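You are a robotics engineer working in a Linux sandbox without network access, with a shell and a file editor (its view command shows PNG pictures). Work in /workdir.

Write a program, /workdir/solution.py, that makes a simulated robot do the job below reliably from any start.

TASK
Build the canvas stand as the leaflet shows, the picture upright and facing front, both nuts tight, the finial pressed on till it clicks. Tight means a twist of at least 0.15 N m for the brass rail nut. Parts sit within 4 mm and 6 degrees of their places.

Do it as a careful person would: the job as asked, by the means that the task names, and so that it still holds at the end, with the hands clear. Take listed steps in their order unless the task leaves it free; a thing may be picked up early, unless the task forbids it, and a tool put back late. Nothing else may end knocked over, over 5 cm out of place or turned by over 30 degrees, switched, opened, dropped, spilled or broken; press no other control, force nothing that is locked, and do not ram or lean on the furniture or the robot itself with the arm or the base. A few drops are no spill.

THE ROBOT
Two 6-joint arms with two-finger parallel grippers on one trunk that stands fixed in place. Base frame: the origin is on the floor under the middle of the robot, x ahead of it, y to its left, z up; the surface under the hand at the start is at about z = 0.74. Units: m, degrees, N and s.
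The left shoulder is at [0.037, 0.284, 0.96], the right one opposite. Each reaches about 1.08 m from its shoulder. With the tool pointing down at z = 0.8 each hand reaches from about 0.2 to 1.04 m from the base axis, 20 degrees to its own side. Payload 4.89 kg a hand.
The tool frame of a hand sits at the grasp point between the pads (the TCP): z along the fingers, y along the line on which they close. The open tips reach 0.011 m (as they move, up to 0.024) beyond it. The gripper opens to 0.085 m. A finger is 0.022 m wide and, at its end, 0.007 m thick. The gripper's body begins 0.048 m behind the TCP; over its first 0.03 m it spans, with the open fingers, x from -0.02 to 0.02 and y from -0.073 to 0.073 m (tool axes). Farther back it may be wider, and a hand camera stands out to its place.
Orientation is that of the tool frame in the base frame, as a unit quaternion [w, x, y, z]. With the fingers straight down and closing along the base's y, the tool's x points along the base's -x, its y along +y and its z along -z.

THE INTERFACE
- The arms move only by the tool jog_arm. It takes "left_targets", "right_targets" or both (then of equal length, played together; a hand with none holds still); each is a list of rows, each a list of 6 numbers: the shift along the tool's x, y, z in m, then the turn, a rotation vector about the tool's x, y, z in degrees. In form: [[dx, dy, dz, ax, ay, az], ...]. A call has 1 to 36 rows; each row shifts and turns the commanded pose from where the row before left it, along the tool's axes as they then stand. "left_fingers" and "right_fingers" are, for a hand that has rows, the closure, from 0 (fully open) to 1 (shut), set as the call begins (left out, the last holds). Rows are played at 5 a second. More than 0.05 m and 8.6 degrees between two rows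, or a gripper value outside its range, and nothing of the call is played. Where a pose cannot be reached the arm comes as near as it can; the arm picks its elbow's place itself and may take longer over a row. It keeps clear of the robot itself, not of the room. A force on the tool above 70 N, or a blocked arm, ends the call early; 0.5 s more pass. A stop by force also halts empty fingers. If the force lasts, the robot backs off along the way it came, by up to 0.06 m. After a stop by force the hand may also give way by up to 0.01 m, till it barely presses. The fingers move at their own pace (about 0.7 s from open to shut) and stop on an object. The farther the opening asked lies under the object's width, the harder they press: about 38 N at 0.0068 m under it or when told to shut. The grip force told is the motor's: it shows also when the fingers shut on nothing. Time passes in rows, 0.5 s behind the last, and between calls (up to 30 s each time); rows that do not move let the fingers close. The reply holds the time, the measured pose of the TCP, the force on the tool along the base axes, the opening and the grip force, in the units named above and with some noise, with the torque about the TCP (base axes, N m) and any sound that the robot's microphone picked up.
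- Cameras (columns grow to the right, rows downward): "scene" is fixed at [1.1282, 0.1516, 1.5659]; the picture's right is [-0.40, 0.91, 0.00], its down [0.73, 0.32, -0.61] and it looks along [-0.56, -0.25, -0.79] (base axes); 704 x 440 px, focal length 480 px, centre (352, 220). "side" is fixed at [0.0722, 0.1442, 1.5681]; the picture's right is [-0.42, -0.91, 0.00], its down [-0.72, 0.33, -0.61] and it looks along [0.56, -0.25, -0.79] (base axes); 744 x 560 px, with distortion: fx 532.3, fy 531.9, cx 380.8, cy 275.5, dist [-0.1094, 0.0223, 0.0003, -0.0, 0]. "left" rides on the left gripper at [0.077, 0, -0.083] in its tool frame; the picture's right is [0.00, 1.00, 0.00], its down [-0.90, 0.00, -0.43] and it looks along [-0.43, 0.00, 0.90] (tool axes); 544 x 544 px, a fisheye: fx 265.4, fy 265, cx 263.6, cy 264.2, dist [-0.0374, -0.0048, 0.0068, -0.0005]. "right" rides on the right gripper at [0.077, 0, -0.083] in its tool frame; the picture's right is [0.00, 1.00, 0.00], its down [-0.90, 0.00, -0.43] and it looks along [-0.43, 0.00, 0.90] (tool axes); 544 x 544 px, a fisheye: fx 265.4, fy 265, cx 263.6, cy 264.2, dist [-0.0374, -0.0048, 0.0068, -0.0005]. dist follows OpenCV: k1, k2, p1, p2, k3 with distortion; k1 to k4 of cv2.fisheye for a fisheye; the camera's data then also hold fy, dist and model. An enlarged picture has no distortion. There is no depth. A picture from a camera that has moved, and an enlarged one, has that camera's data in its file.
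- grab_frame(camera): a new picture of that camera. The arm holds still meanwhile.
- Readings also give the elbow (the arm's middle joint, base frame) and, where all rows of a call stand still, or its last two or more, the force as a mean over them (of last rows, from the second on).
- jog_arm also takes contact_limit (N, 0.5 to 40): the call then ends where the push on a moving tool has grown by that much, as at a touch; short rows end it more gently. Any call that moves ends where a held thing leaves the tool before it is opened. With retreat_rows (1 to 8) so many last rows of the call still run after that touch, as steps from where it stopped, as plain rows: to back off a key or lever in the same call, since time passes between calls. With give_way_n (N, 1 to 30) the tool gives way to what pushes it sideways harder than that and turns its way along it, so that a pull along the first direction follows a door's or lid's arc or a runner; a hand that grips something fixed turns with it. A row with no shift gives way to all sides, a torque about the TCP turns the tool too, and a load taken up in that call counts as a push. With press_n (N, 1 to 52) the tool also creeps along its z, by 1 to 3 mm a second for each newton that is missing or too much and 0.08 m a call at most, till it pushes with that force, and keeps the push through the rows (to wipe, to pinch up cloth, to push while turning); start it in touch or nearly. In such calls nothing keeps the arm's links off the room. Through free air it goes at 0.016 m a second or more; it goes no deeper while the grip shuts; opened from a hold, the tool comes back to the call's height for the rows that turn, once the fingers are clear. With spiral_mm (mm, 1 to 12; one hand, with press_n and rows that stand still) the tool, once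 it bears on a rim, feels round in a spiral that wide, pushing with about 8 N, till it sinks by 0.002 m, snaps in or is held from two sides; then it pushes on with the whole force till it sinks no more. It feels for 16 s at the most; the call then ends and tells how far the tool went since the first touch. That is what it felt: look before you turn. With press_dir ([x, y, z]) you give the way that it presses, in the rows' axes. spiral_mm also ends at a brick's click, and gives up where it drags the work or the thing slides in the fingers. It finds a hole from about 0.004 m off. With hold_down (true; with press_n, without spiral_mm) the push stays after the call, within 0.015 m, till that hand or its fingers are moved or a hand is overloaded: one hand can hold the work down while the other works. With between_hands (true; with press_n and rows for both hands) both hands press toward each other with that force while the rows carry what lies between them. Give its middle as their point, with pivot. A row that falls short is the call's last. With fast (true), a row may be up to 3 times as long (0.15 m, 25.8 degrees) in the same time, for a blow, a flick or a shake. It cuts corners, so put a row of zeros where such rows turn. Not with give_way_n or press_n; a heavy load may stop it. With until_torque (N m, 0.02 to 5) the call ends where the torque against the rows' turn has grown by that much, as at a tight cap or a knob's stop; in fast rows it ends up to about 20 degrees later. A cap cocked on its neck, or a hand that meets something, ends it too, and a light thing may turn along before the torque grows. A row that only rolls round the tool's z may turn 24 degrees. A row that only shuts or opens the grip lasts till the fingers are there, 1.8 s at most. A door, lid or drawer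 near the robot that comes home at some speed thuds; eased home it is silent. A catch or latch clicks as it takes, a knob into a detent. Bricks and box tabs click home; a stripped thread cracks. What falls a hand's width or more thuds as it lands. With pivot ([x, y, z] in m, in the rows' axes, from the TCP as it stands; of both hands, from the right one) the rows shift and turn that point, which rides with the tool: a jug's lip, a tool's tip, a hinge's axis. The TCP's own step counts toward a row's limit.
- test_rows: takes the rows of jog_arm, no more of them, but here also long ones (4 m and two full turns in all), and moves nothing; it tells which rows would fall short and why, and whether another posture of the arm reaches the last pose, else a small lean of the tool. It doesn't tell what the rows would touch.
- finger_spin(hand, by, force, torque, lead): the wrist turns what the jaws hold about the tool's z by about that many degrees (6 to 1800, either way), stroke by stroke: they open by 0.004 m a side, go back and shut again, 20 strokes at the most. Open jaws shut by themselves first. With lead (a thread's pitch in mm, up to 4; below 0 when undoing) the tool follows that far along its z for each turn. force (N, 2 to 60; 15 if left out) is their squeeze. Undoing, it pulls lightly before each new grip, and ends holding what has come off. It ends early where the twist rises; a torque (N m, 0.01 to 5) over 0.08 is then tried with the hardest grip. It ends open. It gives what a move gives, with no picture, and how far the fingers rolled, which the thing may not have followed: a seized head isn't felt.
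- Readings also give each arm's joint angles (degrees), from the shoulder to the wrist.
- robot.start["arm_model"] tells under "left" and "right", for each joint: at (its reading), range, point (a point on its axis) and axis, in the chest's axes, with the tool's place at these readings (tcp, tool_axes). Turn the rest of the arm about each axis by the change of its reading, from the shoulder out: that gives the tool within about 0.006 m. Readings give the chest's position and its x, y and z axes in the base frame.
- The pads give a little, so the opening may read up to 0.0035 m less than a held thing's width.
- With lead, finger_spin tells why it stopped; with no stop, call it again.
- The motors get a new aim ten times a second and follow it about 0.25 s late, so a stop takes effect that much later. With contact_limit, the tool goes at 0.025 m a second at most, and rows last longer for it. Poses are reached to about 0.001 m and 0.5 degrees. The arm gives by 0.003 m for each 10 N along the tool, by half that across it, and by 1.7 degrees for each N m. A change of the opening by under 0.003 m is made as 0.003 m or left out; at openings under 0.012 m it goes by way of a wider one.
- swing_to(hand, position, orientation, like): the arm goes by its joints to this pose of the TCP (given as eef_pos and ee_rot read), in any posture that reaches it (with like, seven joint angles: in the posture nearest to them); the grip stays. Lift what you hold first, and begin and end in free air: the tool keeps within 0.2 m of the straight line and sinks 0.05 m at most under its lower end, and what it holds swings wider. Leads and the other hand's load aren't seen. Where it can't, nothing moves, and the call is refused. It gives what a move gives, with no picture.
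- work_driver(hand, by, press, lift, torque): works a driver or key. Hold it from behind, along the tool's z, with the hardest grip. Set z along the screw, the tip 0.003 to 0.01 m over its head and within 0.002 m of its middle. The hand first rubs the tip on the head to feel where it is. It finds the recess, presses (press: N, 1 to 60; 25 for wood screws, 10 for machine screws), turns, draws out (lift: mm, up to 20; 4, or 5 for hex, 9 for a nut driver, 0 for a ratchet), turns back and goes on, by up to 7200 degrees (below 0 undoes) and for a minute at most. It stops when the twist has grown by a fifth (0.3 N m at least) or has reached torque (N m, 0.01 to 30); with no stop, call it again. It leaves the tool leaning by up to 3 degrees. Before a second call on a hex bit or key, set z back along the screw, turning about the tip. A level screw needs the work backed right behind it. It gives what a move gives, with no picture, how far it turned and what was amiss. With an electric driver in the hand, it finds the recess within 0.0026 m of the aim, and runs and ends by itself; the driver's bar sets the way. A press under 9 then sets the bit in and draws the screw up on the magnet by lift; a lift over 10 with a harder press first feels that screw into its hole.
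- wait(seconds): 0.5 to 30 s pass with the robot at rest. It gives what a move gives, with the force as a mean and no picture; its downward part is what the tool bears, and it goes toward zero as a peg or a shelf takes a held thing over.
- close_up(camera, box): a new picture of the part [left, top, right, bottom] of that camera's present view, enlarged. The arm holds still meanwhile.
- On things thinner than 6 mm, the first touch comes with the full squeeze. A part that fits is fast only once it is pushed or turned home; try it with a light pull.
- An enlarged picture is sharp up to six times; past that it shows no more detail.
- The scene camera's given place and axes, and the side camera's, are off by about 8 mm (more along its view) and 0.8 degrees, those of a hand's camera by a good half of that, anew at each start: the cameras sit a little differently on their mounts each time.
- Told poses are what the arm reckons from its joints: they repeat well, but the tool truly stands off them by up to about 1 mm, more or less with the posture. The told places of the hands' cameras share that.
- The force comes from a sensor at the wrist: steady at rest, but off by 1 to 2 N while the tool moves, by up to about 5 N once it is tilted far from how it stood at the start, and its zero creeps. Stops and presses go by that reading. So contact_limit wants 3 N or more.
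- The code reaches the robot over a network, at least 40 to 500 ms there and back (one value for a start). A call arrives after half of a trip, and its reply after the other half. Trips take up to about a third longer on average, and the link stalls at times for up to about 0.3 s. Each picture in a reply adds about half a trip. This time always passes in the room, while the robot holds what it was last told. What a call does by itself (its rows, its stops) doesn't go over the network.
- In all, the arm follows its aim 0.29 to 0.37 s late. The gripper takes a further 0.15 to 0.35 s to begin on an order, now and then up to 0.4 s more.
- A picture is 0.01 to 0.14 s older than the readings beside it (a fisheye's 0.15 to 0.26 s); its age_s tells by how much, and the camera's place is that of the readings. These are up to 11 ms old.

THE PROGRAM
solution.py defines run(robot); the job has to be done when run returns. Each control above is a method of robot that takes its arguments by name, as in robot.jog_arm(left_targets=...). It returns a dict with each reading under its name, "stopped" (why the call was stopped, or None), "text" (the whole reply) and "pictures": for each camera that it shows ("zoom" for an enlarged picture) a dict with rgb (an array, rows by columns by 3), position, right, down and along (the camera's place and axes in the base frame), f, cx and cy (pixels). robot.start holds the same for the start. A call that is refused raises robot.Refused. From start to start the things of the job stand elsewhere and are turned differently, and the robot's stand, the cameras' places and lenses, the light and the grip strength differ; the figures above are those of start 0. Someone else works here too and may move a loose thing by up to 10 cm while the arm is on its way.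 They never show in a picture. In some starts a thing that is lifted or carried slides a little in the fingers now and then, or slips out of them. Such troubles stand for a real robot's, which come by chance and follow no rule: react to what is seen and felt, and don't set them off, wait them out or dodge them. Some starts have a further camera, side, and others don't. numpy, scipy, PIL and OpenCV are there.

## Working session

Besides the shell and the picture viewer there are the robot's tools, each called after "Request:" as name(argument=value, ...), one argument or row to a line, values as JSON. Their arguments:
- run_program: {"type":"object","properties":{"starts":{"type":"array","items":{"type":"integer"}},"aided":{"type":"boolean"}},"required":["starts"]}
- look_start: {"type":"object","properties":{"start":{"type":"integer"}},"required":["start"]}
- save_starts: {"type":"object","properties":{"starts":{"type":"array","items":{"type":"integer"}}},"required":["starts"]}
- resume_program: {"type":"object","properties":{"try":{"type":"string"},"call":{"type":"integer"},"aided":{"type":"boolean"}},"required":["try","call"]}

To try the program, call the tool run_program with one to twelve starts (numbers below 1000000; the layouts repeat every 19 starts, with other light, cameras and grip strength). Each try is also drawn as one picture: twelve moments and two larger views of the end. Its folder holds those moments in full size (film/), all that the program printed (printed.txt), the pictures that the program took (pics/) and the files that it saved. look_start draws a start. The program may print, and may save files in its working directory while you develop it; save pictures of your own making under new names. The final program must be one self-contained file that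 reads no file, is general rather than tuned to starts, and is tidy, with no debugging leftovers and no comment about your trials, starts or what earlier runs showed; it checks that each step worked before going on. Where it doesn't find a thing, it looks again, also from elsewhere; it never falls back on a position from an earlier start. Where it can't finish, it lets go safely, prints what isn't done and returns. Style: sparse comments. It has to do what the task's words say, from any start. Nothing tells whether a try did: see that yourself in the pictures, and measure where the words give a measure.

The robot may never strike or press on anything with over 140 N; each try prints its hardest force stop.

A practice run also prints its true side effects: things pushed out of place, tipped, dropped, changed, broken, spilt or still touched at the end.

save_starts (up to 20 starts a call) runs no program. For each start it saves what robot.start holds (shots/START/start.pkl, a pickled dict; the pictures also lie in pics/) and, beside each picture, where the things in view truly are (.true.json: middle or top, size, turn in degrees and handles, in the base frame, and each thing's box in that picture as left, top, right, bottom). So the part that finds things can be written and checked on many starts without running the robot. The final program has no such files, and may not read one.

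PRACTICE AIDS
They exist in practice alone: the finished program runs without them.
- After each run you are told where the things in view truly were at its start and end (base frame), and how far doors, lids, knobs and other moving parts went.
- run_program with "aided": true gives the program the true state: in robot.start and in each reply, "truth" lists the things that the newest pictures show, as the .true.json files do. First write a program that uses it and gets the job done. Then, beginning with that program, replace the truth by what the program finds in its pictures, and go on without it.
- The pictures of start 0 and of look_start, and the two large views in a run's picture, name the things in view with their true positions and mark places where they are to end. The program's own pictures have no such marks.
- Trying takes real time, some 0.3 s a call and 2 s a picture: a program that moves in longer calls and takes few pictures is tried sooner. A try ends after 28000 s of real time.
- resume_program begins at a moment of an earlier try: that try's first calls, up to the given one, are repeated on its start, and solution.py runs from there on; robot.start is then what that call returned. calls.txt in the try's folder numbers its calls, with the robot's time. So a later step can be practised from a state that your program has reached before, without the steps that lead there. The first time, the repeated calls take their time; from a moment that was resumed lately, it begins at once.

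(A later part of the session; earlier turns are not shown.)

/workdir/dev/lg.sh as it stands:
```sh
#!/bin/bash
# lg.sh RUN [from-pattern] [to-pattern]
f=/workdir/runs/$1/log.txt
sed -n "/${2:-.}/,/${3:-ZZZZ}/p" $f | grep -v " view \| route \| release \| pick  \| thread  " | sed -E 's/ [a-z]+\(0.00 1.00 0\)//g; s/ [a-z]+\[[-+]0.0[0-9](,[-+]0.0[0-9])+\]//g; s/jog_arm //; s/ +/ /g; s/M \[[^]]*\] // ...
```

View /workdir/start0/pics/000_scene.png

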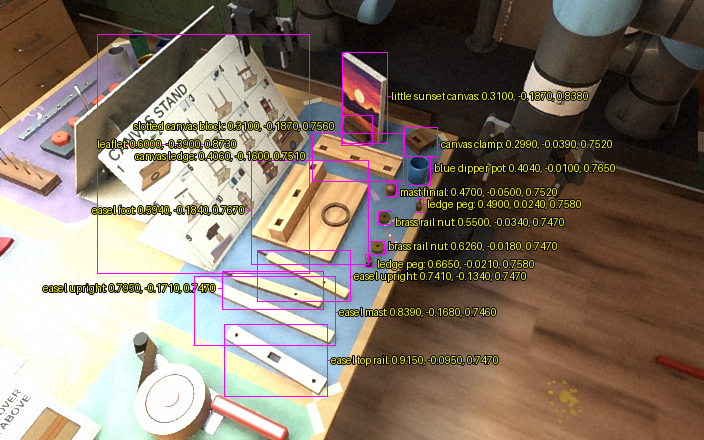

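View /workdir/runs/019_start0/film.png

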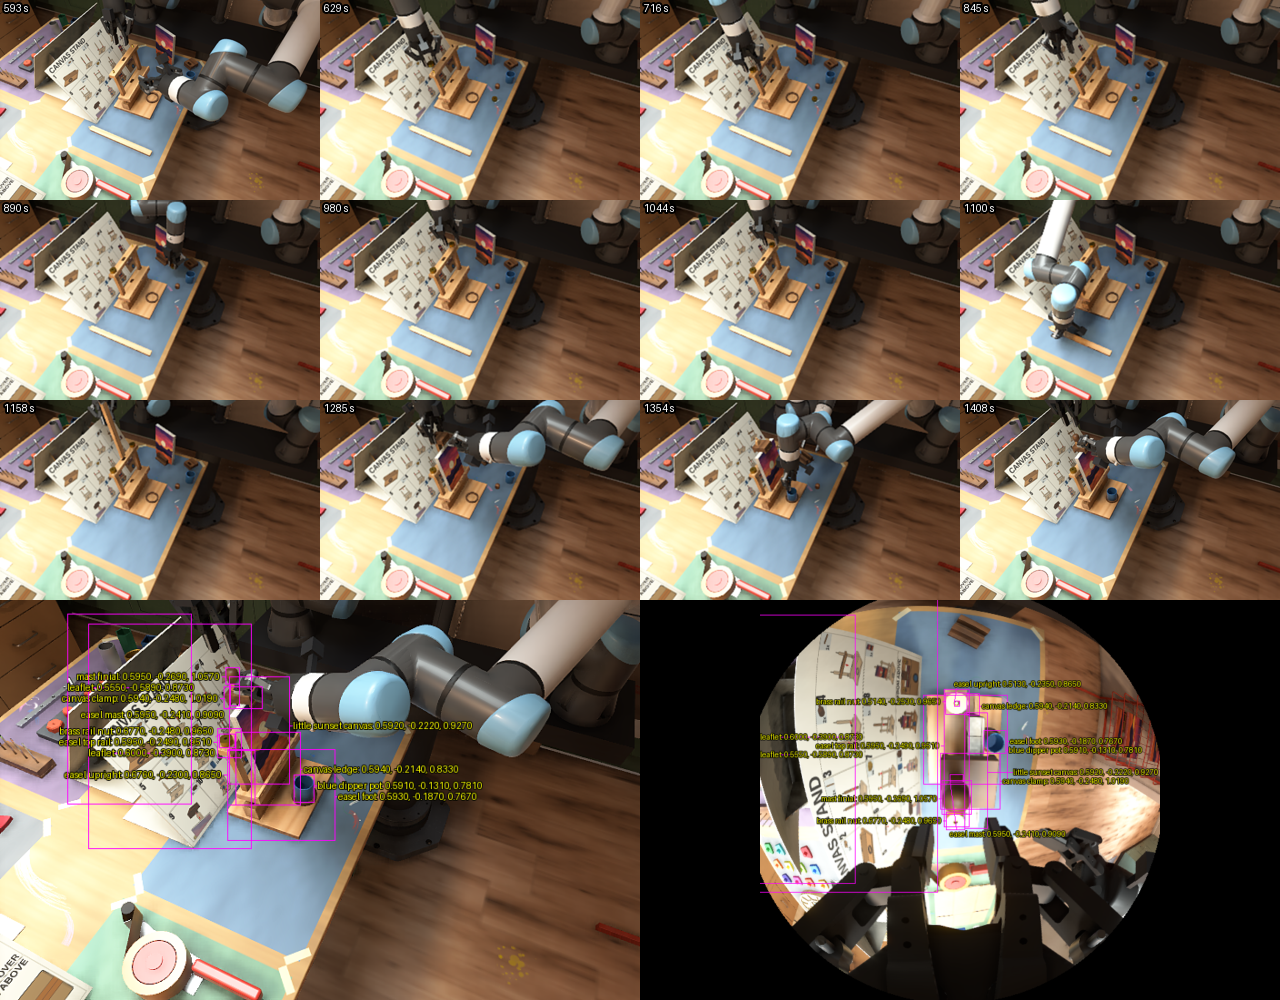

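```bash
cd /workdir; W=210 dev/lg.sh 019_start0 | sed -n 1,260p; ls runs/002_start17 runs/003_start17/pics | head -40
```

```text
 822.0 c319 r 7 d [ 0. 0. -70.] -> [ 677.5 -262.7 1055.7] F [ 0.4 -0.2 0.3] w 39.4/0 
 822.0 c320 fit 0 views [0] foot(0.00 0.00 0) upright(0.71 1.00 24) peg(0.00 0.00 0) peg(0.00 0.00 0) ledge(0.73 0.23 22) rail(0.78 0.60 29) nut(0.83 0.17 48)
 822.0 c320 foot[-0.15,-1.14,+0.16,+0.18,+0.02,+0.13] ledge[-0.91,-0.96,-0.02,+0.54,+0.87,-0.16] rail[+0.04,+1.57,+0.15,-0.09,-0.76,-0.58] nut[+0.10,+0.62,+1.13,-0.60,+0.38,+0.00]
 822.0 c320 confirm seat->part [ 0.03 0.56 1.13 -0.58 0.37 0.02] foot [ 594.2 -187.7 0.2]
 822.0 c320 == MARK 7 call 320
 822.0 c320 plan nut left cost 3.7 w 26 at [ 0. 0. 28.] z [-0. -0. -1.] cam [ 0.5 0.9 -0. ] skew 0 stop [ 399.7 -104.7 739.8]
 844.8 c321 l 1 d [0 0 0] {'left_fingers': 0.59} -> [ 528.3 583.9 1245.1] F [ 0.5 -0.6 0.4] w 34.3/0 
 850.2 c322 l 23 d [-465.2 -474.4 406.9] -> [549.6 -34.2 839.4] F [0. 0.1 0.6] w 34.3/0 
 850.2 c323 fit 1 views [1] nut(0.84 0.95 49)
 850.2 c323 nut[-0.97,-0.27,+0.18,-0.00,+0.00,-0.00]
 850.2 c323 sight 1.0
 852.0 c324 l 4 d [-0.1 0.5 43.2] -> [549.9 -34.8 795.9] F [-0.4 0.1 0.8] w 34.3/0 
 852.0 c325 fit 2 views [2] nut(0.86 0.98 50)
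 852.0 c325 nut[+0.06,-0.34,+0.47,-0.01,+0.01,+0.00]
 852.0 c325 sight 0.4
 854.5 c326 l 7 d [ 0.3 -0.5 27.9] {'lim': 6} -> [549.2 -33.8 767.9] F [ 0.3 -0.3 0.8] w 34.3/0 
 856.5 c327 l 1 d [0 0 0] {'left_fingers': 0.77} -> [549.2 -33.8 767.9] F [ 0.3 -0.1 0.9] w 26.9/37 
 858.3 c328 l 5 d [ -0. 0.3 -50. ] -> [549.2 -33.7 818. ] F [-1.1 -0.3 -0.9] w 26.9/37 
 862.3 c329 l 16 d [ -18.5 -136. 14.9] -> [ 399.3 -105.7 802.7] F [ 0.3 -0.2 0.5] w 26.9/36 
 862.3 c330 fit 3 views [3] nut(0.82 0.32 40)
 862.3 c330 nut[+0.06,+0.03,-0.78,+0.06,-0.69,+0.00]
 863.9 c331 l 3 d [-0.2 -0. 28.2] -> [ 400.1 -104.4 774.1] F [-0.7 0.6 0.8] w 26.9/37 
 866.9 c332 l 12 d [-0. -0.5 11. ] {'lim': 3.5} -> [ 400. -104.7 767.4] F [ 0.3 -0.6 1.3] w 26.9/37 row 12 TOUCH
 868.3 c333 l 1 d [0 0 0] {'left_fingers': 0.59} -> [ 400. -104.7 767.4] F [ 0.3 -0.5 0.9] w 34.7/0 
 870.4 c334 l 7 d [ -0. -0. -70.] -> [ 399.9 -104.7 837.6] F [-0.3 0.4 0.6] w 34.7/0 
 870.4 c334 set_down
 870.4 c334 plan nut right cost 1.3 w 26 at [ 0. 0. 28.] z [-0. 0. -1.] cam [-1. 0.3 0. ] skew 0 stop False
 872.1 c335 r 1 d [0 0 0] {'right_fingers': 0.59} -> [ 677.6 -263.4 1055.6] F [ 0.5 -0.9 0.6] w 33.9/0 
 877.5 c336 l 23 d [-227.4 745.4 -408.4] -> [ 525.2 585.6 1244.1] F [ 0.2 -1. 0.6] w 34.7/0 
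 881.8 c337 r 17 d [ 252.9 -179.3 237.8] -> [ 400.1 -104.2 837.5] F [ 0.5 -0.3 0.8] w 33.9/0 
 881.8 c338 fit 4 views [4] nut(0.83 0.92 48)
 881.8 c338 nut[+0.29,-0.07,+0.16,-0.00,-0.00,-0.00]
 881.8 c338 sight 0.3
 883.6 c339 r 4 d [-0.3 0.2 41.6] -> [ 399.7 -104.7 795.5] F [ 0.3 -0.5 1. ] w 33.9/0 
 883.6 c340 fit 5 views [5] nut(0.86 0.98 50)
 883.6 c340 nut[+0.01,+0.19,+0.29,+0.00,-0.01,-0.00]
 883.6 c340 sight 0.2
 886.0 c341 r 7 d [-0. 0.4 27.5] {'lim': 6} -> [ 400.2 -104.6 768.7] F [ 0.9 -0.4 0.7] w 33.9/0 
 888.1 c342 r 1 d [0 0 0] {'right_fingers': 0.77} -> [ 400.2 -104.7 768.6] F [ 0.8 -0.6 0.9] w 26.9/36 
 889.9 c343 r 5 d [ 0. 0. -50.] -> [ 400.7 -104.4 819. ] F [ 0.6 -0.2 -0.3] w 26.9/37 
 893.8 c344 r 15 d [-128.7 -129.8 -213.9] -> [ 514.3 -262.8 1018.1] F [ 0.5 -0.5 0.4] w 26.9/37 
 893.8 c344 vantage left [ 22. 37. 81. 119. 28. 37.]
 899.8 c345 l 23 d [ 176.6 -507.9 593.9] -> [ 584.5 -162.2 1002.5] F [ 1.7 -4. -2.5] w 34.7/0 
 899.8 c347 fit 6 views [6, 7] nut(0.83 0.41 38) foot(0.68 0.82 19) upright(0.71 1.00 22) peg(0.00 0.00 0) peg(0.00 0.00 0) ledge(0.64 0.01 18) rail(0.80 0.81 39)
 899.8 c347 nut[+0.24,+0.15,-0.02,+0.01,-0.82,-0.01] foot[-0.37,+0.81,+0.13,+0.23,+0.05,-0.06] upright[+0.01,+0.01,+0.10,-0.30,+0.04,+0.02] ledge[-0.00,+0.37,-0.02,+0.92,-0.09,+0.16] rail[-0.22,+1.42,-0.12,-0.1
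 899.8 c347 measure seat->part [ 0.51 -1.39 32.81 0.45 0.96 0.11] foot [ 593.8 -186.9 0.1]
 901.8 c348 r 3 d [-1. -1.6 9.8] -> [ 515.1 -262.8 1008.2] F [ 0.7 -0.5 0.6] w 26.9/37 
 901.8 c350 fit 7 views [8, 9] nut(0.79 0.44 41) foot(0.47 1.00 7) upright(0.61 1.00 14) peg(0.00 0.00 0) peg(0.00 0.00 0) ledge(0.52 0.01 12) rail(0.76 0.74 37)
 901.8 c350 nut[+0.14,-0.00,-0.17,+0.01,+0.19,-0.00] foot[-0.01,-0.22,+0.27,+0.17,+0.02,-0.01] upright[+0.01,+0.01,+0.12,-0.15,+0.03,+0.04] ledge[+0.00,+0.24,+0.01,+1.22,-0.15,-0.36] rail[-0.00,+1.16,-0.35,-0.0
 901.8 c350 measure seat->part [-0.07 0.46 23.39 -0.02 0.14 -0.03] foot [ 593.8 -187.2 0.3]
 904.0 c351 r 4 d [-0.1 0.5 8.4] {'lim': 7} -> [ 515.3 -260.1 1000.3] F [ 1.1 -0.1 0.5] w 26.9/37 
 904.0 c353 fit 8 views [10, 11] nut(0.85 1.00 46) foot(0.36 1.00 5) upright(0.38 1.00 5) peg(0.00 0.00 0) peg(0.00 0.00 0) ledge(0.50 0.01 12) rail(0.84 0.77 43)
 904.0 c353 nut[-0.03,-0.03,+0.15,-0.00,+0.25,-0.00] foot[+0.29,+0.04,+0.31,+0.08,+0.03,+0.05] upright[+0.00,+0.01,+0.06,-0.14,+0.04,-0.00] ledge[-0.00,+0.04,+0.02,+0.67,-0.04,+0.32] rail[-0.16,+0.53,-0.19,+0.0
 904.0 c353 measure seat->part [ 0.29 -0.3 14.71 -0.47 -0.39 0.31] foot [ 594.1 -187.2 0.3]
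 905.5 c354 r 1 d [-0.1 -0.1 1.7] -> [ 515.3 -260.3 998.2] F [0.7 0. 0.4] w 26.9/37 
 907.9 c355 r 8 d [-0.1 -0. 7.9] {'lim': 4} -> [ 515.3 -259.1 991.3] F [ 0.3 -0.6 3.8] w 26.9/37 
 913.4 c356 l 23 d [-146. 484.5 -624.3] -> [ 527.8 583.9 1244.7] F [ 1.1 -0.5 0.6] w 34.7/0 
 980.1 c357 finger_spin r 1 d [0 0 0] {'hand': 'right', 'by': 1800, 'force': 15, 'torque': 0.25, 'lead': 1} -> [ 515. -257.1 990.7] F [ 1. -0.3 0.4] w 40.6/0 fingers rolled: 1060.0 strokes: 7
1043.8 c358 finger_spin r 1 d [0 0 0] {'hand': 'right', 'by': 1800, 'force': 15, 'torque': 0.25, 'lead': 1} -> [ 515.6 -258.3 990. ] F [ 0.7 -0.3 0.7] w 38.2/0 fingers rolled: 900.0 strokes: 6
1081.2 c359 finger_spin r 1 d [0 0 0] {'hand': 'right', 'by': 1800, 'force': 15, 'torque': 0.25, 'lead': 1} -> [ 516.2 -257.9 989.3] F [ 0.4 -0.7 1.1] w 38.2/0 fingers rolled: 240.0 strokes: 4 stopped: the twis
1083.4 c360 r 7 d [ 0. -0. -70.] -> [ 516.8 -270.6 1058.6] F [ 0.9 -0.3 0.7] w 38.2/0 
1083.4 c361 fit 9 views [12] foot(0.82 0.98 36) upright(0.68 1.00 19) peg(0.00 0.00 0) peg(0.00 0.00 0) ledge(0.77 0.80 44) rail(0.83 0.62 38) nut(0.82 0.18 47)
1083.4 c361 foot[+0.43,+0.64,-1.19,+0.28,+0.02,-0.24] upright[+0.03,-0.06,+0.00,-0.08,+0.14,-0.03] ledge[-0.15,+0.92,-0.80,+2.87,+1.82,-0.70] rail[+0.24,+1.31,-0.55,-0.16,-0.19,-0.42] nut[-0.29,-0.22,+0.77,-0.5
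1083.4 c361 confirm seat->part [-0.65 0.07 0.83 -0.61 0.36 0.02] foot [ 594.6 -186.4 -1.2]
1083.4 c361 == MARK 8 call 361
1083.4 c361 plan mast right cost 3.4 w 22 at [ 0. 22.3 221. ] z [-0. -0.3 -1. ] cam [ 0. 1. -0.3] skew 0 stop [ 907.2 -279. 745.8]
1088.9 c362 r 1 d [0 0 0] {'right_fingers': 0.64} -> [ 516.8 -270.7 1058.6] F [ 0.8 -0.6 0.5] w 30.4/0 
1093.4 c363 r 18 d [-177. 187.2 204. ] -> [ 839.6 -220.3 838. ] F [ 0.3 -1.2 0.8] w 30.4/0 
1093.4 c364 fit 10 views [13] mast(0.82 0.00 36)
1093.4 c364 mast[+0.02,-0.00,+0.46,-0.00,-0.00,+0.03]
1093.4 c364 sight 0.2
1095.2 c365 r 4 d [-0.6 -1.5 44.3] -> [ 839.7 -232.9 795.3] F [ 0.2 -0.9 1. ] w 30.4/0 
1095.2 c366 fit 11 views [14] mast(0.80 0.00 32)
1095.2 c366 mast[+0.03,+0.00,+0.58,-0.01,-0.00,+0.01]
1095.2 c366 sight 0.2
1097.7 c367 r 7 d [ 0.3 -0.2 27.4] {'lim': 6} -> [ 839.1 -239.7 768.7] F [ 0.5 -1.1 1. ] w 30.4/0 
1099.7 c368 r 1 d [0 0 0] {'right_fingers': 0.82} -> [ 838.9 -239.6 768.7] F [ 0.4 -1.2 1.4] w 21.8/37 
1101.5 c369 r 5 d [-12.9 -0.2 -48.3] -> [ 839. -239.7 818.5] F [ 0.4 -1.3 -0.2] w 21.8/37 
1110.5 c370 r 36 d [ 44.5 130.7 12.2] -> [799.5 -86.7 803.7] F [ 0.7 -0.5 1. ] w 21.8/36 
1111.7 c371 r 2 d [-0. 0. 0.] -> [799.6 -86.7 803.4] F [1. 0. 0.9] w 21.8/37 
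1111.7 c372 fit 12 views [15] mast(0.71 0.00 20)
1111.7 c372 mast[-0.06,+0.14,-0.22,-0.04,-0.20,-0.12]
1113.4 c373 r 3 d [ 6.1 -0. 27.6] -> [799.3 -84.9 774.4] F [ 0.6 -0.3 0.1] w 21.8/37 
1116.0 c374 r 11 d [ 3.7 -0.2 10. ] {'lim': 3.5} -> [800.2 -86. 768.5] F [ 0.8 -0.6 2.1] w 21.8/37 row 10 TOUCH
1117.4 c375 r 1 d [0 0 0] {'right_fingers': 0.64} -> [800.2 -86. 768.5] F [ 0.6 -0.3 1.6] w 30.0/0 
1119.6 c376 r 7 d [ 0. -0. -70.] -> [ 807.9 -100.9 836. ] F [ 0.3 -0.4 1.4] w 30.0/0 
1119.6 c376 set_down
1119.6 c376 plan mast left cost 0.6 w 22 at [ 0. -22.5 242.6] z [ 0.2 -0.4 -0.9] cam [ 0.4 -0.8 0.5] skew 0 stop False
1121.6 c377 l 1 d [0 0 0] {'left_fingers': 0.64} -> [ 527.9 583.7 1244.7] F [-0.6 0.3 1.3] w 29.6/0 
1126.9 c378 r 22 d [ 507.4 -83.5 -472.8] -> [ 527.9 -585.1 1243.9] F [ 0.6 -0.8 0.6] w 30.0/0 
1132.1 c379 l 22 d [ 311.5 -180.4 534.6] -> [772.7 -37.2 829.2] F [ 0.5 -2.8 -0.6] w 29.6/0 
1132.1 c380 fit 13 views [16] mast(0.85 0.79 57)
1132.1 c380 mast[-1.56,+1.51,+0.34,-0.00,-0.00,+0.02]
1132.1 c380 sight 2.2
1134.0 c381 l 4 d [-1.8 0.9 41. ] -> [781.7 -53.6 793.1] F [ 0.2 -2.8 0. ] w 29.6/0 
1134.0 c382 fit 14 views [17] mast(0.87 0.92 58)
1134.0 c382 mast[+0.06,-0.15,+0.46,-0.00,-0.00,+0.02]
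1134.0 c382 sight 0.2
1136.6 c383 l 7 d [-0.1 0. 27.5] {'lim': 6} -> [787.7 -66.1 768.8] F [ 0.4 -3.2 0.3] w 29.6/0 
1138.8 c384 l 1 d [0 0 0] {'left_fingers': 0.82} -> [787.6 -66.1 769. ] F [ 0.5 -3.1 -0.6] w 21.8/37 
1140.8 c385 l 5 d [ 24.8 0.1 -43.4] -> [787.7 -65.7 818.8] F [ 1. -2.8 -1.7] w 21.8/37 
1149.8 c386 l 36 d [ 265.5 -202.6 -234.5] -> [ 596.9 -277.2 1226.4] F [ 1.5 -4.2 -2.5] w 21.8/37 
1151.2 c387 l 3 d [ 4.6 -0.3 3.7] -> [ 597. -277.7 1220.4] F [ 1. -4.6 -2. ] w 21.8/37 
1151.2 c387 vantage right [-40. -22. 138. 122. 32. -50.]
1155.8 c388 r 12 d [116.7 162. 218.6] -> [ 511.6 -356. 1063.9] F [ 2.6 -0.2 -0.2] w 30.0/0 
1155.8 c390 fit 15 views [18, 19] mast(0.82 0.78 60) foot(0.00 0.00 0) upright(0.76 1.00 25) peg(0.00 0.00 0) peg(0.00 0.00 0) ledge(0.69 0.22 18) rail(0.91 0.95 90) nut(0.75 1.00 27) nut(0.65 1.00 17)
1155.8 c390 mast[+1.87,+0.09,-0.61,-0.07,-0.34,+0.09] foot[-1.82,-1.11,-0.27,+0.18,+0.08,-0.10] upright[+0.07,-0.10,+0.00,-0.15,+0.23,-0.45] ledge[+0.13,+0.69,-0.68,+1.62,-0.69,+0.12] rail[-0.31,+0.71,-0.00,-0.
1155.8 c390 measure seat->part [ -1.12 -1.51 218.44 -0.17 0.13 -0.14] foot [ 592.7 -187.6 -0.3]
1157.7 c391 l 2 d [ 6.1 -0.6 4.5] -> [ 596.7 -276.1 1212.6] F [ 1.3 -4.3 -1.2] w 21.8/37 
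1157.7 c393 fit 16 views [20, 21] mast(0.84 0.65 57) upright(0.75 1.00 24) peg(0.00 0.00 0) peg(0.00 0.00 0) ledge(0.69 0.22 18) rail(0.91 0.95 87) nut(0.80 1.00 35) nut(0.75 1.00 27)
1157.7 c393 mast[+0.18,-0.04,+0.30,-0.00,+0.11,+0.01] foot[-0.35,+0.28,-0.18,+0.12,+0.10,+0.10] upright[+0.07,-0.10,-0.00,-0.19,+0.20,-0.44] ledge[+0.11,+0.75,-0.73,+1.63,-0.63,+0.19] rail[-0.23,+0.78,-0.07,-0.
1157.7 c393 measure seat->part [ -1.19 -1.26 210.38 -0.27 0.07 -0.21] foot [ 592.3 -187.3 -0.2]
1159.9 c394 l 4 d [ 6.4 -1. 3.9] {'lim': 9} -> [ 595.6 -274.5 1205.6] F [ 1.1 -4.1 -1.5] w 21.8/37 
1159.9 c396 fit 17 views [22, 23] mast(0.85 1.00 64) upright(0.75 1.00 24) peg(0.00 0.00 0) peg(0.00 0.00 0) ledge(0.69 0.22 18) rail(0.90 0.95 77) nut(0.76 1.00 38) nut(0.78 1.00 32)
1159.9 c396 mast[+0.32,-0.01,-0.54,+0.00,-0.16,+0.01] foot[-0.08,-0.22,+0.15,+0.14,+0.09,+0.04] upright[+0.06,-0.07,+0.00,-0.21,+0.18,-0.45] ledge[+0.11,+0.70,-0.66,+1.62,-0.58,+0.12] rail[-0.12,+0.79,+0.11,-0.
1159.9 c396 measure seat->part [ -0.78 0.66 202.92 0.37 0.15 0.31] foot [ 592.3 -187.5 0.2]
1161.7 c397 l 2 d [ 1.1 -0. 1.7] -> [ 595.3 -276.4 1203.5] F [ 1.1 -4.8 -1.3] w 21.8/37 
1164.3 c398 l 9 d [6.9 0.1 4.1] {'lim': 6} -> [ 595.5 -275.1 1195.8] F [ 1.2 -3.5 -1.8] w 21.8/37 
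1172.3 c399 l 36 d [93.1 0.3 53.3] {'lim': 9} -> [ 594.2 -254.1 1089.2] F [ 2.5 -4.1 -2.1] w 21.8/37 
1173.7 c400 l 3 d [5.2 0. 3. ] {'lim': 9} -> [ 594.4 -253.4 1083.3] F [ 1.5 -5.1 -1.4] w 21.8/37 
1173.7 c402 fit 18 views [24, 25] mast(0.81 1.00 51) foot(0.81 1.00 38) upright(0.78 1.00 35) upright(0.78 1.00 39) peg(0.00 0.00 0) peg(0.00 0.00 0) ledge(0.90 0.96 76) rail(0.86 0.79 84) nut(0.80 1.00 48) nut
1173.7 c402 mast[-0.50,+0.00,+0.70,+0.00,+0.11,+0.00] foot[+0.67,+0.24,+0.50,+0.24,+0.13,-0.26] upright[-0.10,-0.06,-0.08,-0.10,+0.18,-0.08] upright[+0.14,-0.07,-0.06,-0.13,-0.02,-0.07] ledge[+0.01,+0.59,-0.91,
1173.7 c402 measure seat->part [ 0.99 0.53 78.46 0.15 -0.03 0.19] foot [ 592.9 -187.3 0.5]
1175.3 c403 l 1 d [0.3 0.9 0.3] -> [ 595.7 -252.3 1083.3] F [ 0.9 -4.5 -2.4] w 21.8/37 
1177.9 c404 l 9 d [7.3 0. 4.2] {'lim': 6} -> [ 595.1 -251.7 1074.9] F [ 1.1 -4.7 -1.8] w 21.8/37 
1181.3 c405 l 13 d [31.1 0.5 17.8] {'lim': 9} -> [ 594.7 -244.7 1039.1] F [ 1.5 -3.9 -1.5] w 21.8/37 
1181.3 c407 fit 19 views [26, 27] mast(0.75 1.00 41) foot(0.70 1.00 19) upright(0.83 1.00 43) upright(0.76 1.00 45) peg(0.00 0.00 0) peg(0.00 0.00 0) ledge(0.90 0.95 88) rail(0.87 0.83 83) nut(0.77 1.00 46) nut
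1181.3 c407 mast[-0.77,+0.02,-0.20,+0.01,+0.17,-0.01] foot[-0.15,+0.24,+0.72,+0.44,+0.13,-0.08] upright[-0.02,-0.01,-0.04,-0.18,+0.15,-0.03] upright[+0.07,-0.04,+0.02,-0.17,-0.13,-0.06] ledge[+0.14,+0.28,-1.31,
1181.3 c407 measure seat->part [ 0.95 0.24 34.1 0.17 -0.09 0.22] foot [ 592.8 -186.9 0.7]
1183.2 c408 l 2 d [1.5 0.7 1.4] -> [ 595.6 -244.9 1036.8] F [ 1.3 -3.3 -1.5] w 21.8/37 
1185.6 c409 l 8 d [6.8 0. 3.9] {'lim': 6} -> [ 595.6 -244. 1030. ] F [ 0.8 -3.1 -0.9] w 21.8/38 
1189.9 c410 l 19 d [31.5 0.1 18.2] {'lim': 15} -> [ 595. -238.7 1005.9] F [-0.3 -2.4 -0.2] w 21.8/37 row 18 TOUCH
1189.9 c412 fit 20 views [28, 29] mast(0.78 0.16 32) foot(0.58 1.00 11) upright(0.82 1.00 45) upright(0.80 1.00 48) peg(0.00 0.00 0) peg(0.00 0.00 0) ledge(0.93 0.97 145) rail(0.84 0.91 54) nut(0.61 1.00 22) nu
1189.9 c412 mast[-0.80,-0.02,+0.09,+0.03,+0.74,-0.07] foot[+0.07,+0.08,+0.96,+0.33,+0.20,+0.14] upright[-0.01,+0.02,+0.00,-0.45,+0.20,-0.04] upright[+0.08,-0.04,+0.00,-0.25,-0.11,-0.08] ledge[+0.39,+0.24,-1.16,
1189.9 c412 measure seat->part [-0.28 0.07 0.78 -0.03 0.18 -0.14] foot [ 592.8 -186.9 1. ]
1191.9 c413 l 1 d [0 0 0] {'left_fingers': 0.64} -> [ 595.7 -240.3 1006.1] F [ 1.1 -4.2 -1.1] w 30.0/0 
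1194.1 c414 l 7 d [ -0. -0. -70.] -> [ 594.1 -187.1 1052.1] F [ 1.3 -5.1 -1.6] w 30.0/0 
1194.1 c416 fit 21 views [30, 31] foot(0.84 0.90 92) upright(0.85 1.00 82) upright(0.81 1.00 67) peg(0.00 0.00 0) peg(0.00 0.00 0) ledge(0.95 0.95 251) rail(0.85 0.79 169) nut(0.78 1.00 91) nut(0.82 1.00 94) ma
1194.1 c416 foot[+0.07,+0.80,-0.34,+0.39,+0.10,-0.17] upright[+0.05,-0.04,+0.21,-0.35,+0.13,-0.13] upright[+0.01,-0.00,+0.18,-0.30,-0.18,-0.23] ledge[+0.16,+0.77,-0.23,+3.68,+0.02,+0.26] rail[+0.04,+1.01,+1.01,
1194.1 c416 confirm seat->part [-0.07 0.21 1.49 0.24 -0.18 -0.27] foot [ 592.9 -186.1 -0.3]
1194.1 c416 == MARK 9 call 416
1194.1 c416 vantage right [ 11. 11. 94. 71. 82. -95.]
1200.4 c417 l 23 d [ 336.2 657.9 -493.5] -> [ 528.8 584.6 1244.2] F [-0.8 0.3 0.9] w 30.0/0 
1205.3 c418 r 20 d [-37.9 130.9 150.5] -> [ 429.4 -179.9 1016.9] F [ 1.4 -1.1 2.2] w 30.0/0 
1205.3 c419 fit 22 views [32] canvas(0.92 0.91 110)
1205.3 c419 canvas[+1.02,-0.30,-0.77,+0.07,+0.13,+0.19]
1205.3 c419 picture 32 (np.True_, np.True_)
1205.3 c419 plan canvas right cost 1.5 w 16 at [ 46. 0. 181.4] z [-0. 0. -1.] cam [0.4 0.9 0. ] skew 0 stop False
1206.9 c420 r 1 d [0 0 0] {'right_fingers': 0.71} -> [ 429.7 -180.8 1016.8] F [ 1. -1.1 2.5] w 24.2/0 
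1214.0 c421 r 31 d [36. 10. 47.9] -> [ 329.3 -144.5 998.8] F [ 0.6 -1. 0.7] w 24.2/0 
1214.0 c422 fit 23 views [33] canvas(0.92 0.79 98)
1214.0 c422 canvas[+0.67,-0.89,-0.62,-0.02,-0.11,+0.08]
1214.0 c422 sight 1.5
1215.8 c423 r 4 d [-1. 1. 42.9] -> [ 330.2 -146.9 955.7] F [ 0.4 -0.6 0.8] w 24.2/0 
1215.8 c424 fit 24 views [34] canvas(0.91 0.79 90)
1215.8 c424 canvas[-0.40,-0.13,-0.42,-0.03,-0.16,-0.01]
1215.8 c424 sight 0.5
1218.5 c425 r 8 d [ 0.2 -0.3 28. ] {'lim': 6} -> [ 330.3 -146.7 927.9] F [ 0.8 -0.9 1. ] w 24.2/0 
1219.9 c426 r 1 d [0 0 0] {'right_fingers': 0.89} -> [ 330.3 -146.6 927.7] F [ 0.9 -1. 0.7] w 16.0/28 
1221.7 c427 r 5 d [ -0.2 0.2 -50. ] -> [ 329.6 -146.9 978.1] F [ 0.3 -0.2 -0.8] w 16.0/28 
1229.7 c428 r 29 d [-140.2 81.8 -88.2] -> [ 548.6 -229.4 1051.5] F [ 0.6 -0.3 -0.1] w 16.0/28 
1229.7 c428 vantage left [17. 63. 44. 63. 36. 67.]
1235.1 c429 l 22 d [ 67.7 -503.9 631.1] -> [ 657.5 -107.3 864.9] F [ 1.1 -2. -1.4] w 30.0/0 
1235.1 c431 fit 25 views [35, 36] canvas(0.89 0.88 68) foot(0.73 0.68 53) peg(0.00 0.00 0) peg(0.00 0.00 0) ledge(0.82 0.53 45) rail(0.71 0.58 22) nut(0.79 1.00 30) mast(0.38 1.00 6)
1235.1 c431 canvas[-0.30,+0.29,-1.23,+0.45,-0.15,+0.35] foot[+1.24,-0.49,-0.71,+0.26,+0.00,+0.17] ledge[+0.17,-0.21,-1.12,+2.76,-0.29,-0.19] rail[-0.19,+0.91,-0.09,-1.03,+0.45,+0.10] nut[+0.06,+0.19,+0.31,+0.22
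1235.1 c431 measure seat->part [ 0.51 -15.67 31.82 0.65 0.14 -0.68] foot [ 594.2 -186.6 -0.7]
1237.5 c432 r 4 d [ -1. -18.3 11.7] -> [ 550.3 -245.5 1035.4] F [ 0.1 -0.1 0.1] w 16.0/28 
1237.5 c434 fit 26 views [37, 38] canvas(0.87 0.83 68) foot(0.82 1.00 88) peg(0.00 0.00 0) peg(0.00 0.00 0) ledge(0.78 0.29 35) rail(0.58 0.27 11) nut(0.79 1.00 31)
1237.5 c434 canvas[-0.38,+0.07,+0.57,-0.09,-0.01,-0.04] foot[-0.05,+0.08,-0.45,+0.34,+0.07,+0.14] ledge[-0.00,-0.49,+1.17,+6.01,+0.73,+0.28] rail[-0.00,+1.46,+0.11,-0.76,+0.33,+0.05] nut[+0.03,+0.43,+0.38,-0.36
1237.5 c434 measure seat->part [-1.03 0.77 18.64 0.48 0.16 0.08] foot [ 594.1 -186.5 -0.5]
1239.8 c435 r 4 d [ 0.5 -0.7 6.5] {'lim': 7} -> [ 549.5 -244.2 1028.6] F [0.4 0.2 0.3] w 16.0/28 
1239.8 c437 fit 27 views [39, 40] canvas(0.89 1.00 70) foot(0.86 1.00 89) peg(0.00 0.00 0) peg(0.00 0.00 0) ledge(0.77 0.61 30) rail(0.62 0.35 13) nut(0.74 1.00 29)
1239.8 c437 canvas[+0.22,-0.09,-0.37,+0.00,+0.02,+0.01] foot[+0.15,-0.51,-0.56,+0.42,+0.07,-0.11] ledge[+0.00,-0.21,-0.50,+4.18,+0.35,+0.23] rail[-0.00,+1.36,+0.09,-0.71,+0.29,+0.04] nut[-0.01,+0.35,+0.59,-0.24
1239.8 c437 measure seat->part [ 1.06 -1.06 12.95 -0.28 -0.16 0.17] foot [ 594.3 -187. -0.6]
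1241.6 c438 r 2 d [-0.6 -0.1 3.1] -> [ 550.6 -244.4 1026.4] F [ 0.6 -0.3 -0.5] w 16.0/27 
1244.2 c439 r 9 d [-0.1 -0.1 8.4] {'lim': 4} -> [ 550.1 -242.5 1018.8] F [0.6 0. 0.2] w 16.0/28 
1245.7 c440 r 4 d [-0. -0.1 7.2] {'lim': 3} -> [ 550.2 -241.8 1016.3] F [ 0.5 -0.4 1.3] w 16.0/28 row 4 TOUCH
1245.7 c442 fit 28 views [41, 42] canvas(0.85 0.37 55) foot(0.84 1.00 92) peg(0.00 0.00 0) peg(0.00 0.00 0) ledge(0.80 0.88 32) rail(0.55 0.26 11) nut(0.74 1.00 31)
1245.7 c442 canvas[-0.48,+0.12,+0.55,-0.15,-0.53,+0.06] foot[-0.20,+0.34,-0.53,+0.36,+0.10,-0.01] ledge[-0.00,+0.82,+0.03,+4.15,+0.61,+0.57] rail[-0.00,+1.19,+0.27,-0.50,+0.15,+0.17] nut[-0.04,+0.28,+0.68,-0.52
1245.7 c442 measure seat->part [-2.79 -1.86 -0.53 -1.03 0.68 -0.63] foot [ 594.1 -186.7 -0.5]
1248.2 c443 r 1 d [0 0 0] {'right_fingers': 0.71} -> [ 550.2 -241.6 1016.1] F [0.5 0. 1.1] w 24.6/0 
1250.4 c444 r 7 d [ -0. 0. -70.] -> [ 550.5 -256.4 1084.2] F [ 1. -0.4 0.7] w 24.6/0 
1250.4 c446 fit 29 views [43, 44] foot(0.82 0.86 107) peg(0.00 0.00 0) peg(0.00 0.00 0) ledge(0.87 0.89 68) rail(0.71 0.73 25) nut(0.59 1.00 13) nut(0.78 1.00 29) mast(0.18 1.00 2) canvas(0.76 0.05 112)
1250.4 c446 foot[-0.02,-0.11,-0.81,+0.42,+0.12,+0.02] ledge[+0.30,+0.85,+0.06,+4.10,+0.63,+0.50] rail[-0.24,+0.59,-0.81,-0.18,+0.80,+0.64] nut[+0.01,+0.35,+0.11,-0.44,+0.42,-0.00] nut[-0.02,+0.24,+0.56,-0.32,+0
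1250.4 c446 confirm seat->part [-4.46 -1.56 -4.36 -1.55 1.46 -0.8 ] foot [ 594. -186.7 -0.8]
1250.4 c446 == MARK 10 call 446
1250.4 c446 plan clamp right cost 0.5 w 52 at [ 0. -6. 23.7] z [-0. 0. -1.] cam [ 0.9 -0.5 -0. ] skew 0 stop False
1253.0 c447 r 1 d [0 0 0] {'right_fingers': 0.29} -> [ 550.5 -256.5 1084. ] F [ 0.9 -0.4 0.8] w 60.5/0 
1259.1 c448 r 26 d [-127.4 272.6 278. ] -> [304.6 -41.9 840.3] F [ 0.5 -0.6 0.9] w 60.5/0 
1259.1 c449 fit 30 views [45] clamp(0.94 0.98 125)
1259.1 c449 clamp[+0.04,-0.08,-0.42,+0.02,+0.02,-0.03]
1259.1 c449 sight 0.2
1261.0 c450 r 4 d [-0.5 -0.2 42.3] -> [304.8 -43.4 798. ] F [ 0.4 -0.6 0.9] w 60.5/0 
1261.0 c451 fit 31 views [46] clamp(0.91 0.96 85)
1261.0 c451 clamp[+0.01,-0.19,+0.02,+0.01,+0.02,+0.10]
1261.0 c451 sight 0.5
1263.4 c452 r 7 d [ 0.1 -0.8 27.7] {'lim': 6} -> [305.5 -42.4 769.7] F [ 0.4 -0.4 0.8] w 60.5/0 
1265.5 c453 r 1 d [0 0 0] {'right_fingers': 0.47} -> [305.4 -42.4 769.7] F [ 0.4 -0.5 0.6] w 51.9/37 
1267.3 c454 r 5 d [ -0.1 0.1 -50. ] -> [304.9 -41.9 819.8] F [ 0.3 -0.6 0.5] w 51.9/37 
1271.7 c455 r 17 d [ 362.6 -117.5 -310.6] -> [ 595.6 -272.9 1101. ] F [ 0.2 -0.5 0.7] w 51.9/37 
1271.7 c455 vantage left [17. 40. 55. 87. 29. 26.]
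1275.3 c456 l 12 d [ 216. -63.8 -115.3] -> [ 673.7 -128.7 1121.7] F [ 0.5 -4.3 -2.8] w 30.0/0 
1275.3 c458 fit 32 views [47, 48] clamp(0.95 0.97 166) foot(0.00 0.00 0) peg(0.00 0.00 0) peg(0.00 0.00 0) ledge(0.00 0.00 0) rail(0.00 0.00 0) mast(0.71 1.00 30) canvas(0.65 0.03 22)
1275.3 c458 clamp[-0.68,+0.19,-0.57,+0.10,-0.08,-0.13] foot[-1.79,+0.84,-1.14,-0.01,+0.04,+0.09] mast[+0.00,+0.02,+1.69,-0.58,-0.21,-0.00] canvas[+1.19,-0.99,-5.86,-1.23,-1.09,-0.02] tool[-0.72,+0.24,-1.11,-0.0
1275.3 c458 measure seat->part [ 1.18 0.17 64.97 -0.2 0.5 -0.28] foot [ 592.3 -186.1 -1.1]
1277.3 c459 r 3 d [-0.2 -1.3 11. ] -> [ 597.4 -269.8 1091.3] F [ 0.5 -0.5 1. ] w 51.9/36 
1277.3 c461 fit 33 views [49, 50] clamp(0.96 0.97 180) peg(0.00 0.00 0) peg(0.00 0.00 0) ledge(0.00 0.00 0) rail(0.00 0.00 0) mast(0.43 1.00 6) canvas(0.39 0.00 9)
1277.3 c461 foot[+0.18,-0.49,-0.04,+0.08,+0.05,+0.02] mast[-0.01,+0.01,+0.24,-0.40,-0.22,-0.05] canvas[-0.00,+1.19,-0.59,-1.89,-0.67,-0.08] tool[-0.66,+0.22,-1.29,-0.06,-0.04,-0.01]
1277.3 c461 measure seat->part [-0.15 0.92 54.57 -0.24 -0.02 0.42] foot [ 592.5 -186.6 -0. ]
1279.5 c462 r 4 d [-1. 0.1 8.6] {'lim': 7} -> [ 597.2 -267.9 1082.1] F [ 0.7 -0.6 0.8] w 51.9/37 
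1279.5 c464 fit 34 views [51, 52] clamp(0.95 1.00 183) peg(0.00 0.00 0) peg(0.00 0.00 0) ledge(0.00 0.00 0) rail(0.00 0.00 0) mast(0.33 1.00 4) canvas(0.53 0.00 9)
1279.5 c464 clamp[-0.06,-0.02,+0.17,+0.02,-0.05,+0.01] foot[+0.12,-0.00,-0.22,+0.03,+0.03,+0.02] mast[-0.01,+0.01,+0.00,-0.16,-0.29,+0.01] canvas[+0.00,-0.20,-0.22,-0.86,+0.08,-0.21] tool[-0.83,+0.27,-1.39,-0.0
1279.5 c464 measure seat->part [ 0.22 2.07 45.83 -0.09 0.34 -0.1 ] foot [ 592.6 -186.6 -0.2]
1281.3 c465 r 2 d [-2.1 -0.3 1.8] -> [ 597.3 -265.4 1081.6] F [ 0.8 -0.3 1. ] w 51.9/36 
1283.9 c466 r 9 d [-0. -0. 8.7] {'lim': 4} -> [ 597.6 -263.4 1072.1] F [ 0.1 -0.5 0.5] w 51.9/37 
1285.1 c467 r 2 d [ 0.5 0.3 -0.5] {'lim': 7} -> [ 597.6 -263.4 1072.2] F [ 0.2 -0.8 0.5] w 51.9/37 
1285.1 c469 fit 35 views [53, 54] clamp(0.95 1.00 184) peg(0.00 0.00 0) peg(0.00 0.00 0) ledge(0.00 0.00 0) rail(0.00 0.00 0) canvas(0.71 0.00 20)
1285.1 c469 clamp[+0.09,+0.01,-0.19,+0.02,+0.05,-0.03] foot[-0.00,+0.10,-0.33,+0.02,-0.00,-0.01] canvas[+0.00,-0.38,-0.36,-1.12,+0.08,-0.20] tool[-0.84,+0.30,-1.31,-0.05,-0.05,-0.01]
1285.1 c469 measure seat->part [-1.85 0.84 34.96 -0.03 -0.43 -0.16] foot [ 592.6 -186.5 -0.3]
1286.9 c470 r 2 d [-0.8 2. 1.5] -> [ 595.7 -263.4 1070.3] F [ 0.1 -1. 0.4] w 51.9/36 
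1288.8 c471 r 9 d [ 0. -0. 8.] {'lim': 4} -> [ 595.4 -262.8 1068.8] F [ 0.2 -0.9 1.2] w 51.9/36 row 6 TOUCH
1289.8 c472 r 1 d [-0. 0. -8.] -> [ 594.9 -264.2 1076.4] F [ 0.5 -1. 0.4] w 51.9/36 
1291.2 c473 r 3 d [-0.6 -0.7 4.2] {'lim': 7} -> [ 596.1 -262.5 1072.2] F [ 0.6 -0.5 0.7] w 51.9/37 
1291.2 c475 fit 36 views [55, 56] clamp(0.95 1.00 186) peg(0.00 0.00 0) peg(0.00 0.00 0) ledge(0.00 0.00 0) rail(0.00 0.00 0) canvas(0.70 0.00 19)
1291.2 c475 foot[-0.00,+0.07,-0.26,+0.02,-0.00,-0.01] canvas[+0.00,-0.25,-0.28,-1.12,+0.09,-0.21] tool[-0.53,+0.12,-1.15,-0.05,-0.05,-0.00]
1291.2 c475 measure seat->part [-0.27 -0.3 35.74 -0.21 0.05 -0.06] foot [ 592.6 -186.4 -0.3]
1293.0 c476 r 2 d [0.2 0.2 2.3] -> [ 595.5 -262.5 1071.1] F [ 0.4 -0.7 0.8] w 51.9/37 
1295.5 c477 r 9 d [-0.1 0. 8.6] {'lim': 4} -> [ 595.2 -261.8 1061.8] F [ 0.4 -1. 0.9] w 51.9/37 
1299.5 c478 r 16 d [-0.2 0.1 30. ] {'lim': 4} -> [ 595. -256.3 1036.4] F [ 0.3 -0.8 1.8] w 51.9/37 row 16 TOUCH
1299.5 c480 fit 37 views [57, 58] clamp(0.93 0.93 156) peg(0.00 0.00 0) peg(0.00 0.00 0) ledge(0.00 0.00 0) rail(0.00 0.00 0) mast(0.63 1.00 44) canvas(0.47 0.00 9)
1299.5 c480 clamp[-0.04,-0.00,+0.14,+0.01,+0.08,-0.07] foot[+0.61,+0.06,-0.05,+0.01,-0.01,+0.03] mast[-0.04,+0.01,+0.17,-0.15,+0.04,+0.00] canvas[-0.00,-0.82,-0.52,-0.44,+0.06,-0.13] tool[-0.81,-0.02,-1.12,-0.0
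1299.5 c480 measure seat->part [ 0.23 -0.51 -1.94 0.45 0.13 0.02] foot [ 593.2 -186.4 -0. ]
1301.6 c481 r 1 d [0 0 0] {'right_fingers': 0.29} -> [ 595.4 -256.3 1036.1] F [ 0.8 -0.3 0.9] w 59.7/0 
1303.7 c482 r 7 d [ 0. -0. -70.] -> [ 595.6 -268.4 1105.1] F [ 0.3 -0.2 0.7] w 59.7/0 
1303.7 c484 fit 38 views [59, 60] foot(0.00 0.00 0) peg(0.00 0.00 0) peg(0.00 0.00 0) ledge(0.00 0.00 0) rail(0.00 0.00 0) mast(0.58 1.00 44) canvas(0.48 0.00 11) clamp(0.95 0.93 211)
1303.7 c484 foot[+0.22,-0.12,-0.46,+0.01,-0.01,-0.12] mast[-0.01,+0.02,+0.12,-0.14,+0.04,-0.07] canvas[+0.00,-0.92,-0.58,-0.49,-0.08,+0.02] clamp[+0.53,-0.15,-3.29,-1.57,-0.26,+0.10] tool[-1.01,+0.73,-0.96,-0.0
1303.7 c484 confirm seat->part [ 0.46 -0.12 -3.24 -1.58 -0.27 0.18] foot [ 593.4 -186.5 -0.5]
1303.7 c484 == MARK 11 call 484
1303.7 c484 plan pot left cost 0.4 w 45 at [ 0. 0. 41.9] z [ 0. 0. -1.] cam [ 0. -1. -0.] skew 0 stop False
1306.7 c485 l 1 d [0 0 0] {'left_fingers': 0.38} -> [ 673.4 -128.6 1121.5] F [ 0.5 -4.4 -2.9] w 52.6/0 
1310.6 c486 l 15 d [-77.7 311.4 241.1] -> [405.6 -10.6 851.7] F [-0.3 0.3 0.2] w 52.6/0 
1310.6 c487 fit 39 views [61] pot(0.89 0.99 67)
1310.6 c487 pot[-1.26,+0.72,+0.13,-0.01,+0.02,+0.00]
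1310.6 c487 sight 1.5
1312.4 c488 l 4 d [-1. 1.6 41.6] -> [403.9 -8.7 809.9] F [0. 0. 1.4] w 52.6/0 
1312.4 c489 fit 40 views [62] pot(0.88 0.98 58)
1312.4 c489 pot[+0.29,-0.25,+0.35,+0.01,+0.01,+0.00]
1312.4 c489 sight 0.5
1315.1 c490 l 8 d [ 0.1 0.1 28. ] {'lim': 6} -> [404.3 -9.2 781.8] F [-0.8 0.6 1. ] w 52.6/0 
1316.5 c491 l 1 d [0 0 0] {'left_fingers': 0.55} -> [404.4 -9.1 781.7] F [-0.6 0.1 0.8] w 44.1/29 
1318.2 c492 l 5 d [ 0.1 0.3 -50. ] -> [403.8 -8.6 832.2] F [ 0. -0.3 0.2] w 44.1/29 
1324.3 c493 l 26 d [-103.2 -97. 4.5] -> [ 591.5 -131.4 827.7] F [-0.3 0.7 0.4] w 44.1/30 
1324.3 c493 vantage right [ 42. 23. 149. 220. 124. 26.]
1340.0 c494 r 29 d [320. 122.1 -77.2] -> [ 386.7 -128.1 906.3] F [ 1.7 -1.1 -1.2] w 59.7/0 
1340.0 c496 fit 41 views [63, 64] pot(0.87 0.88 60) foot(0.85 0.81 125) peg(0.00 0.00 0) peg(0.00 0.00 0) ledge(0.00 0.00 0) rail(0.00 0.00 0) canvas(0.00 0.00 0) clamp(0.00 0.00 0)
1340.0 c496 pot[-0.54,+0.14,-0.41,+0.06,-0.48,-0.02] foot[-0.24,-0.61,-0.12,+0.05,+0.14,-0.21] tool[+0.47,-0.47,-0.63,+0.05,-0.02,-0.03]
1340.0 c496 measure seat->part [-0.37 0.33 30.12 0.44 -0. 0.45] foot [ 593.1 -187.1 -0.1]
1341.9 c497 l 3 d [-0. -0.4 10.1] -> [ 591.8 -130.7 817.1] F [ 0.2 -0.8 1.1] w 44.1/29 
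1341.9 c499 fit 42 views [65, 66] pot(0.87 0.86 65) foot(0.83 1.00 106) peg(0.00 0.00 0) peg(0.00 0.00 0) ledge(0.00 0.00 0) rail(0.00 0.00 0) canvas(0.00 0.00 0) clamp(0.00 0.00 0)
1341.9 c499 foot[+0.13,+0.05,-0.37,+0.09,+0.13,+0.01] tool[+0.60,-0.46,-0.27,+0.06,-0.01,-0.03]
runs/002_start17:
calls.txt
film
film.png
leaf00.png
leaf01.png
leaf02.png
leaf03.png
leaf04.png
leaf05.png
leaf06.png
leaf07.png
leaf08.png
leaf09.png
leaf10.png
leaf_all.png
pics
printed.txt
solution.py

runs/003_start17/pics:
000_left.json
000_left.png
000_right.json
000_right.png
000_scene.json
000_scene.png
000_side.json
000_side.png
```

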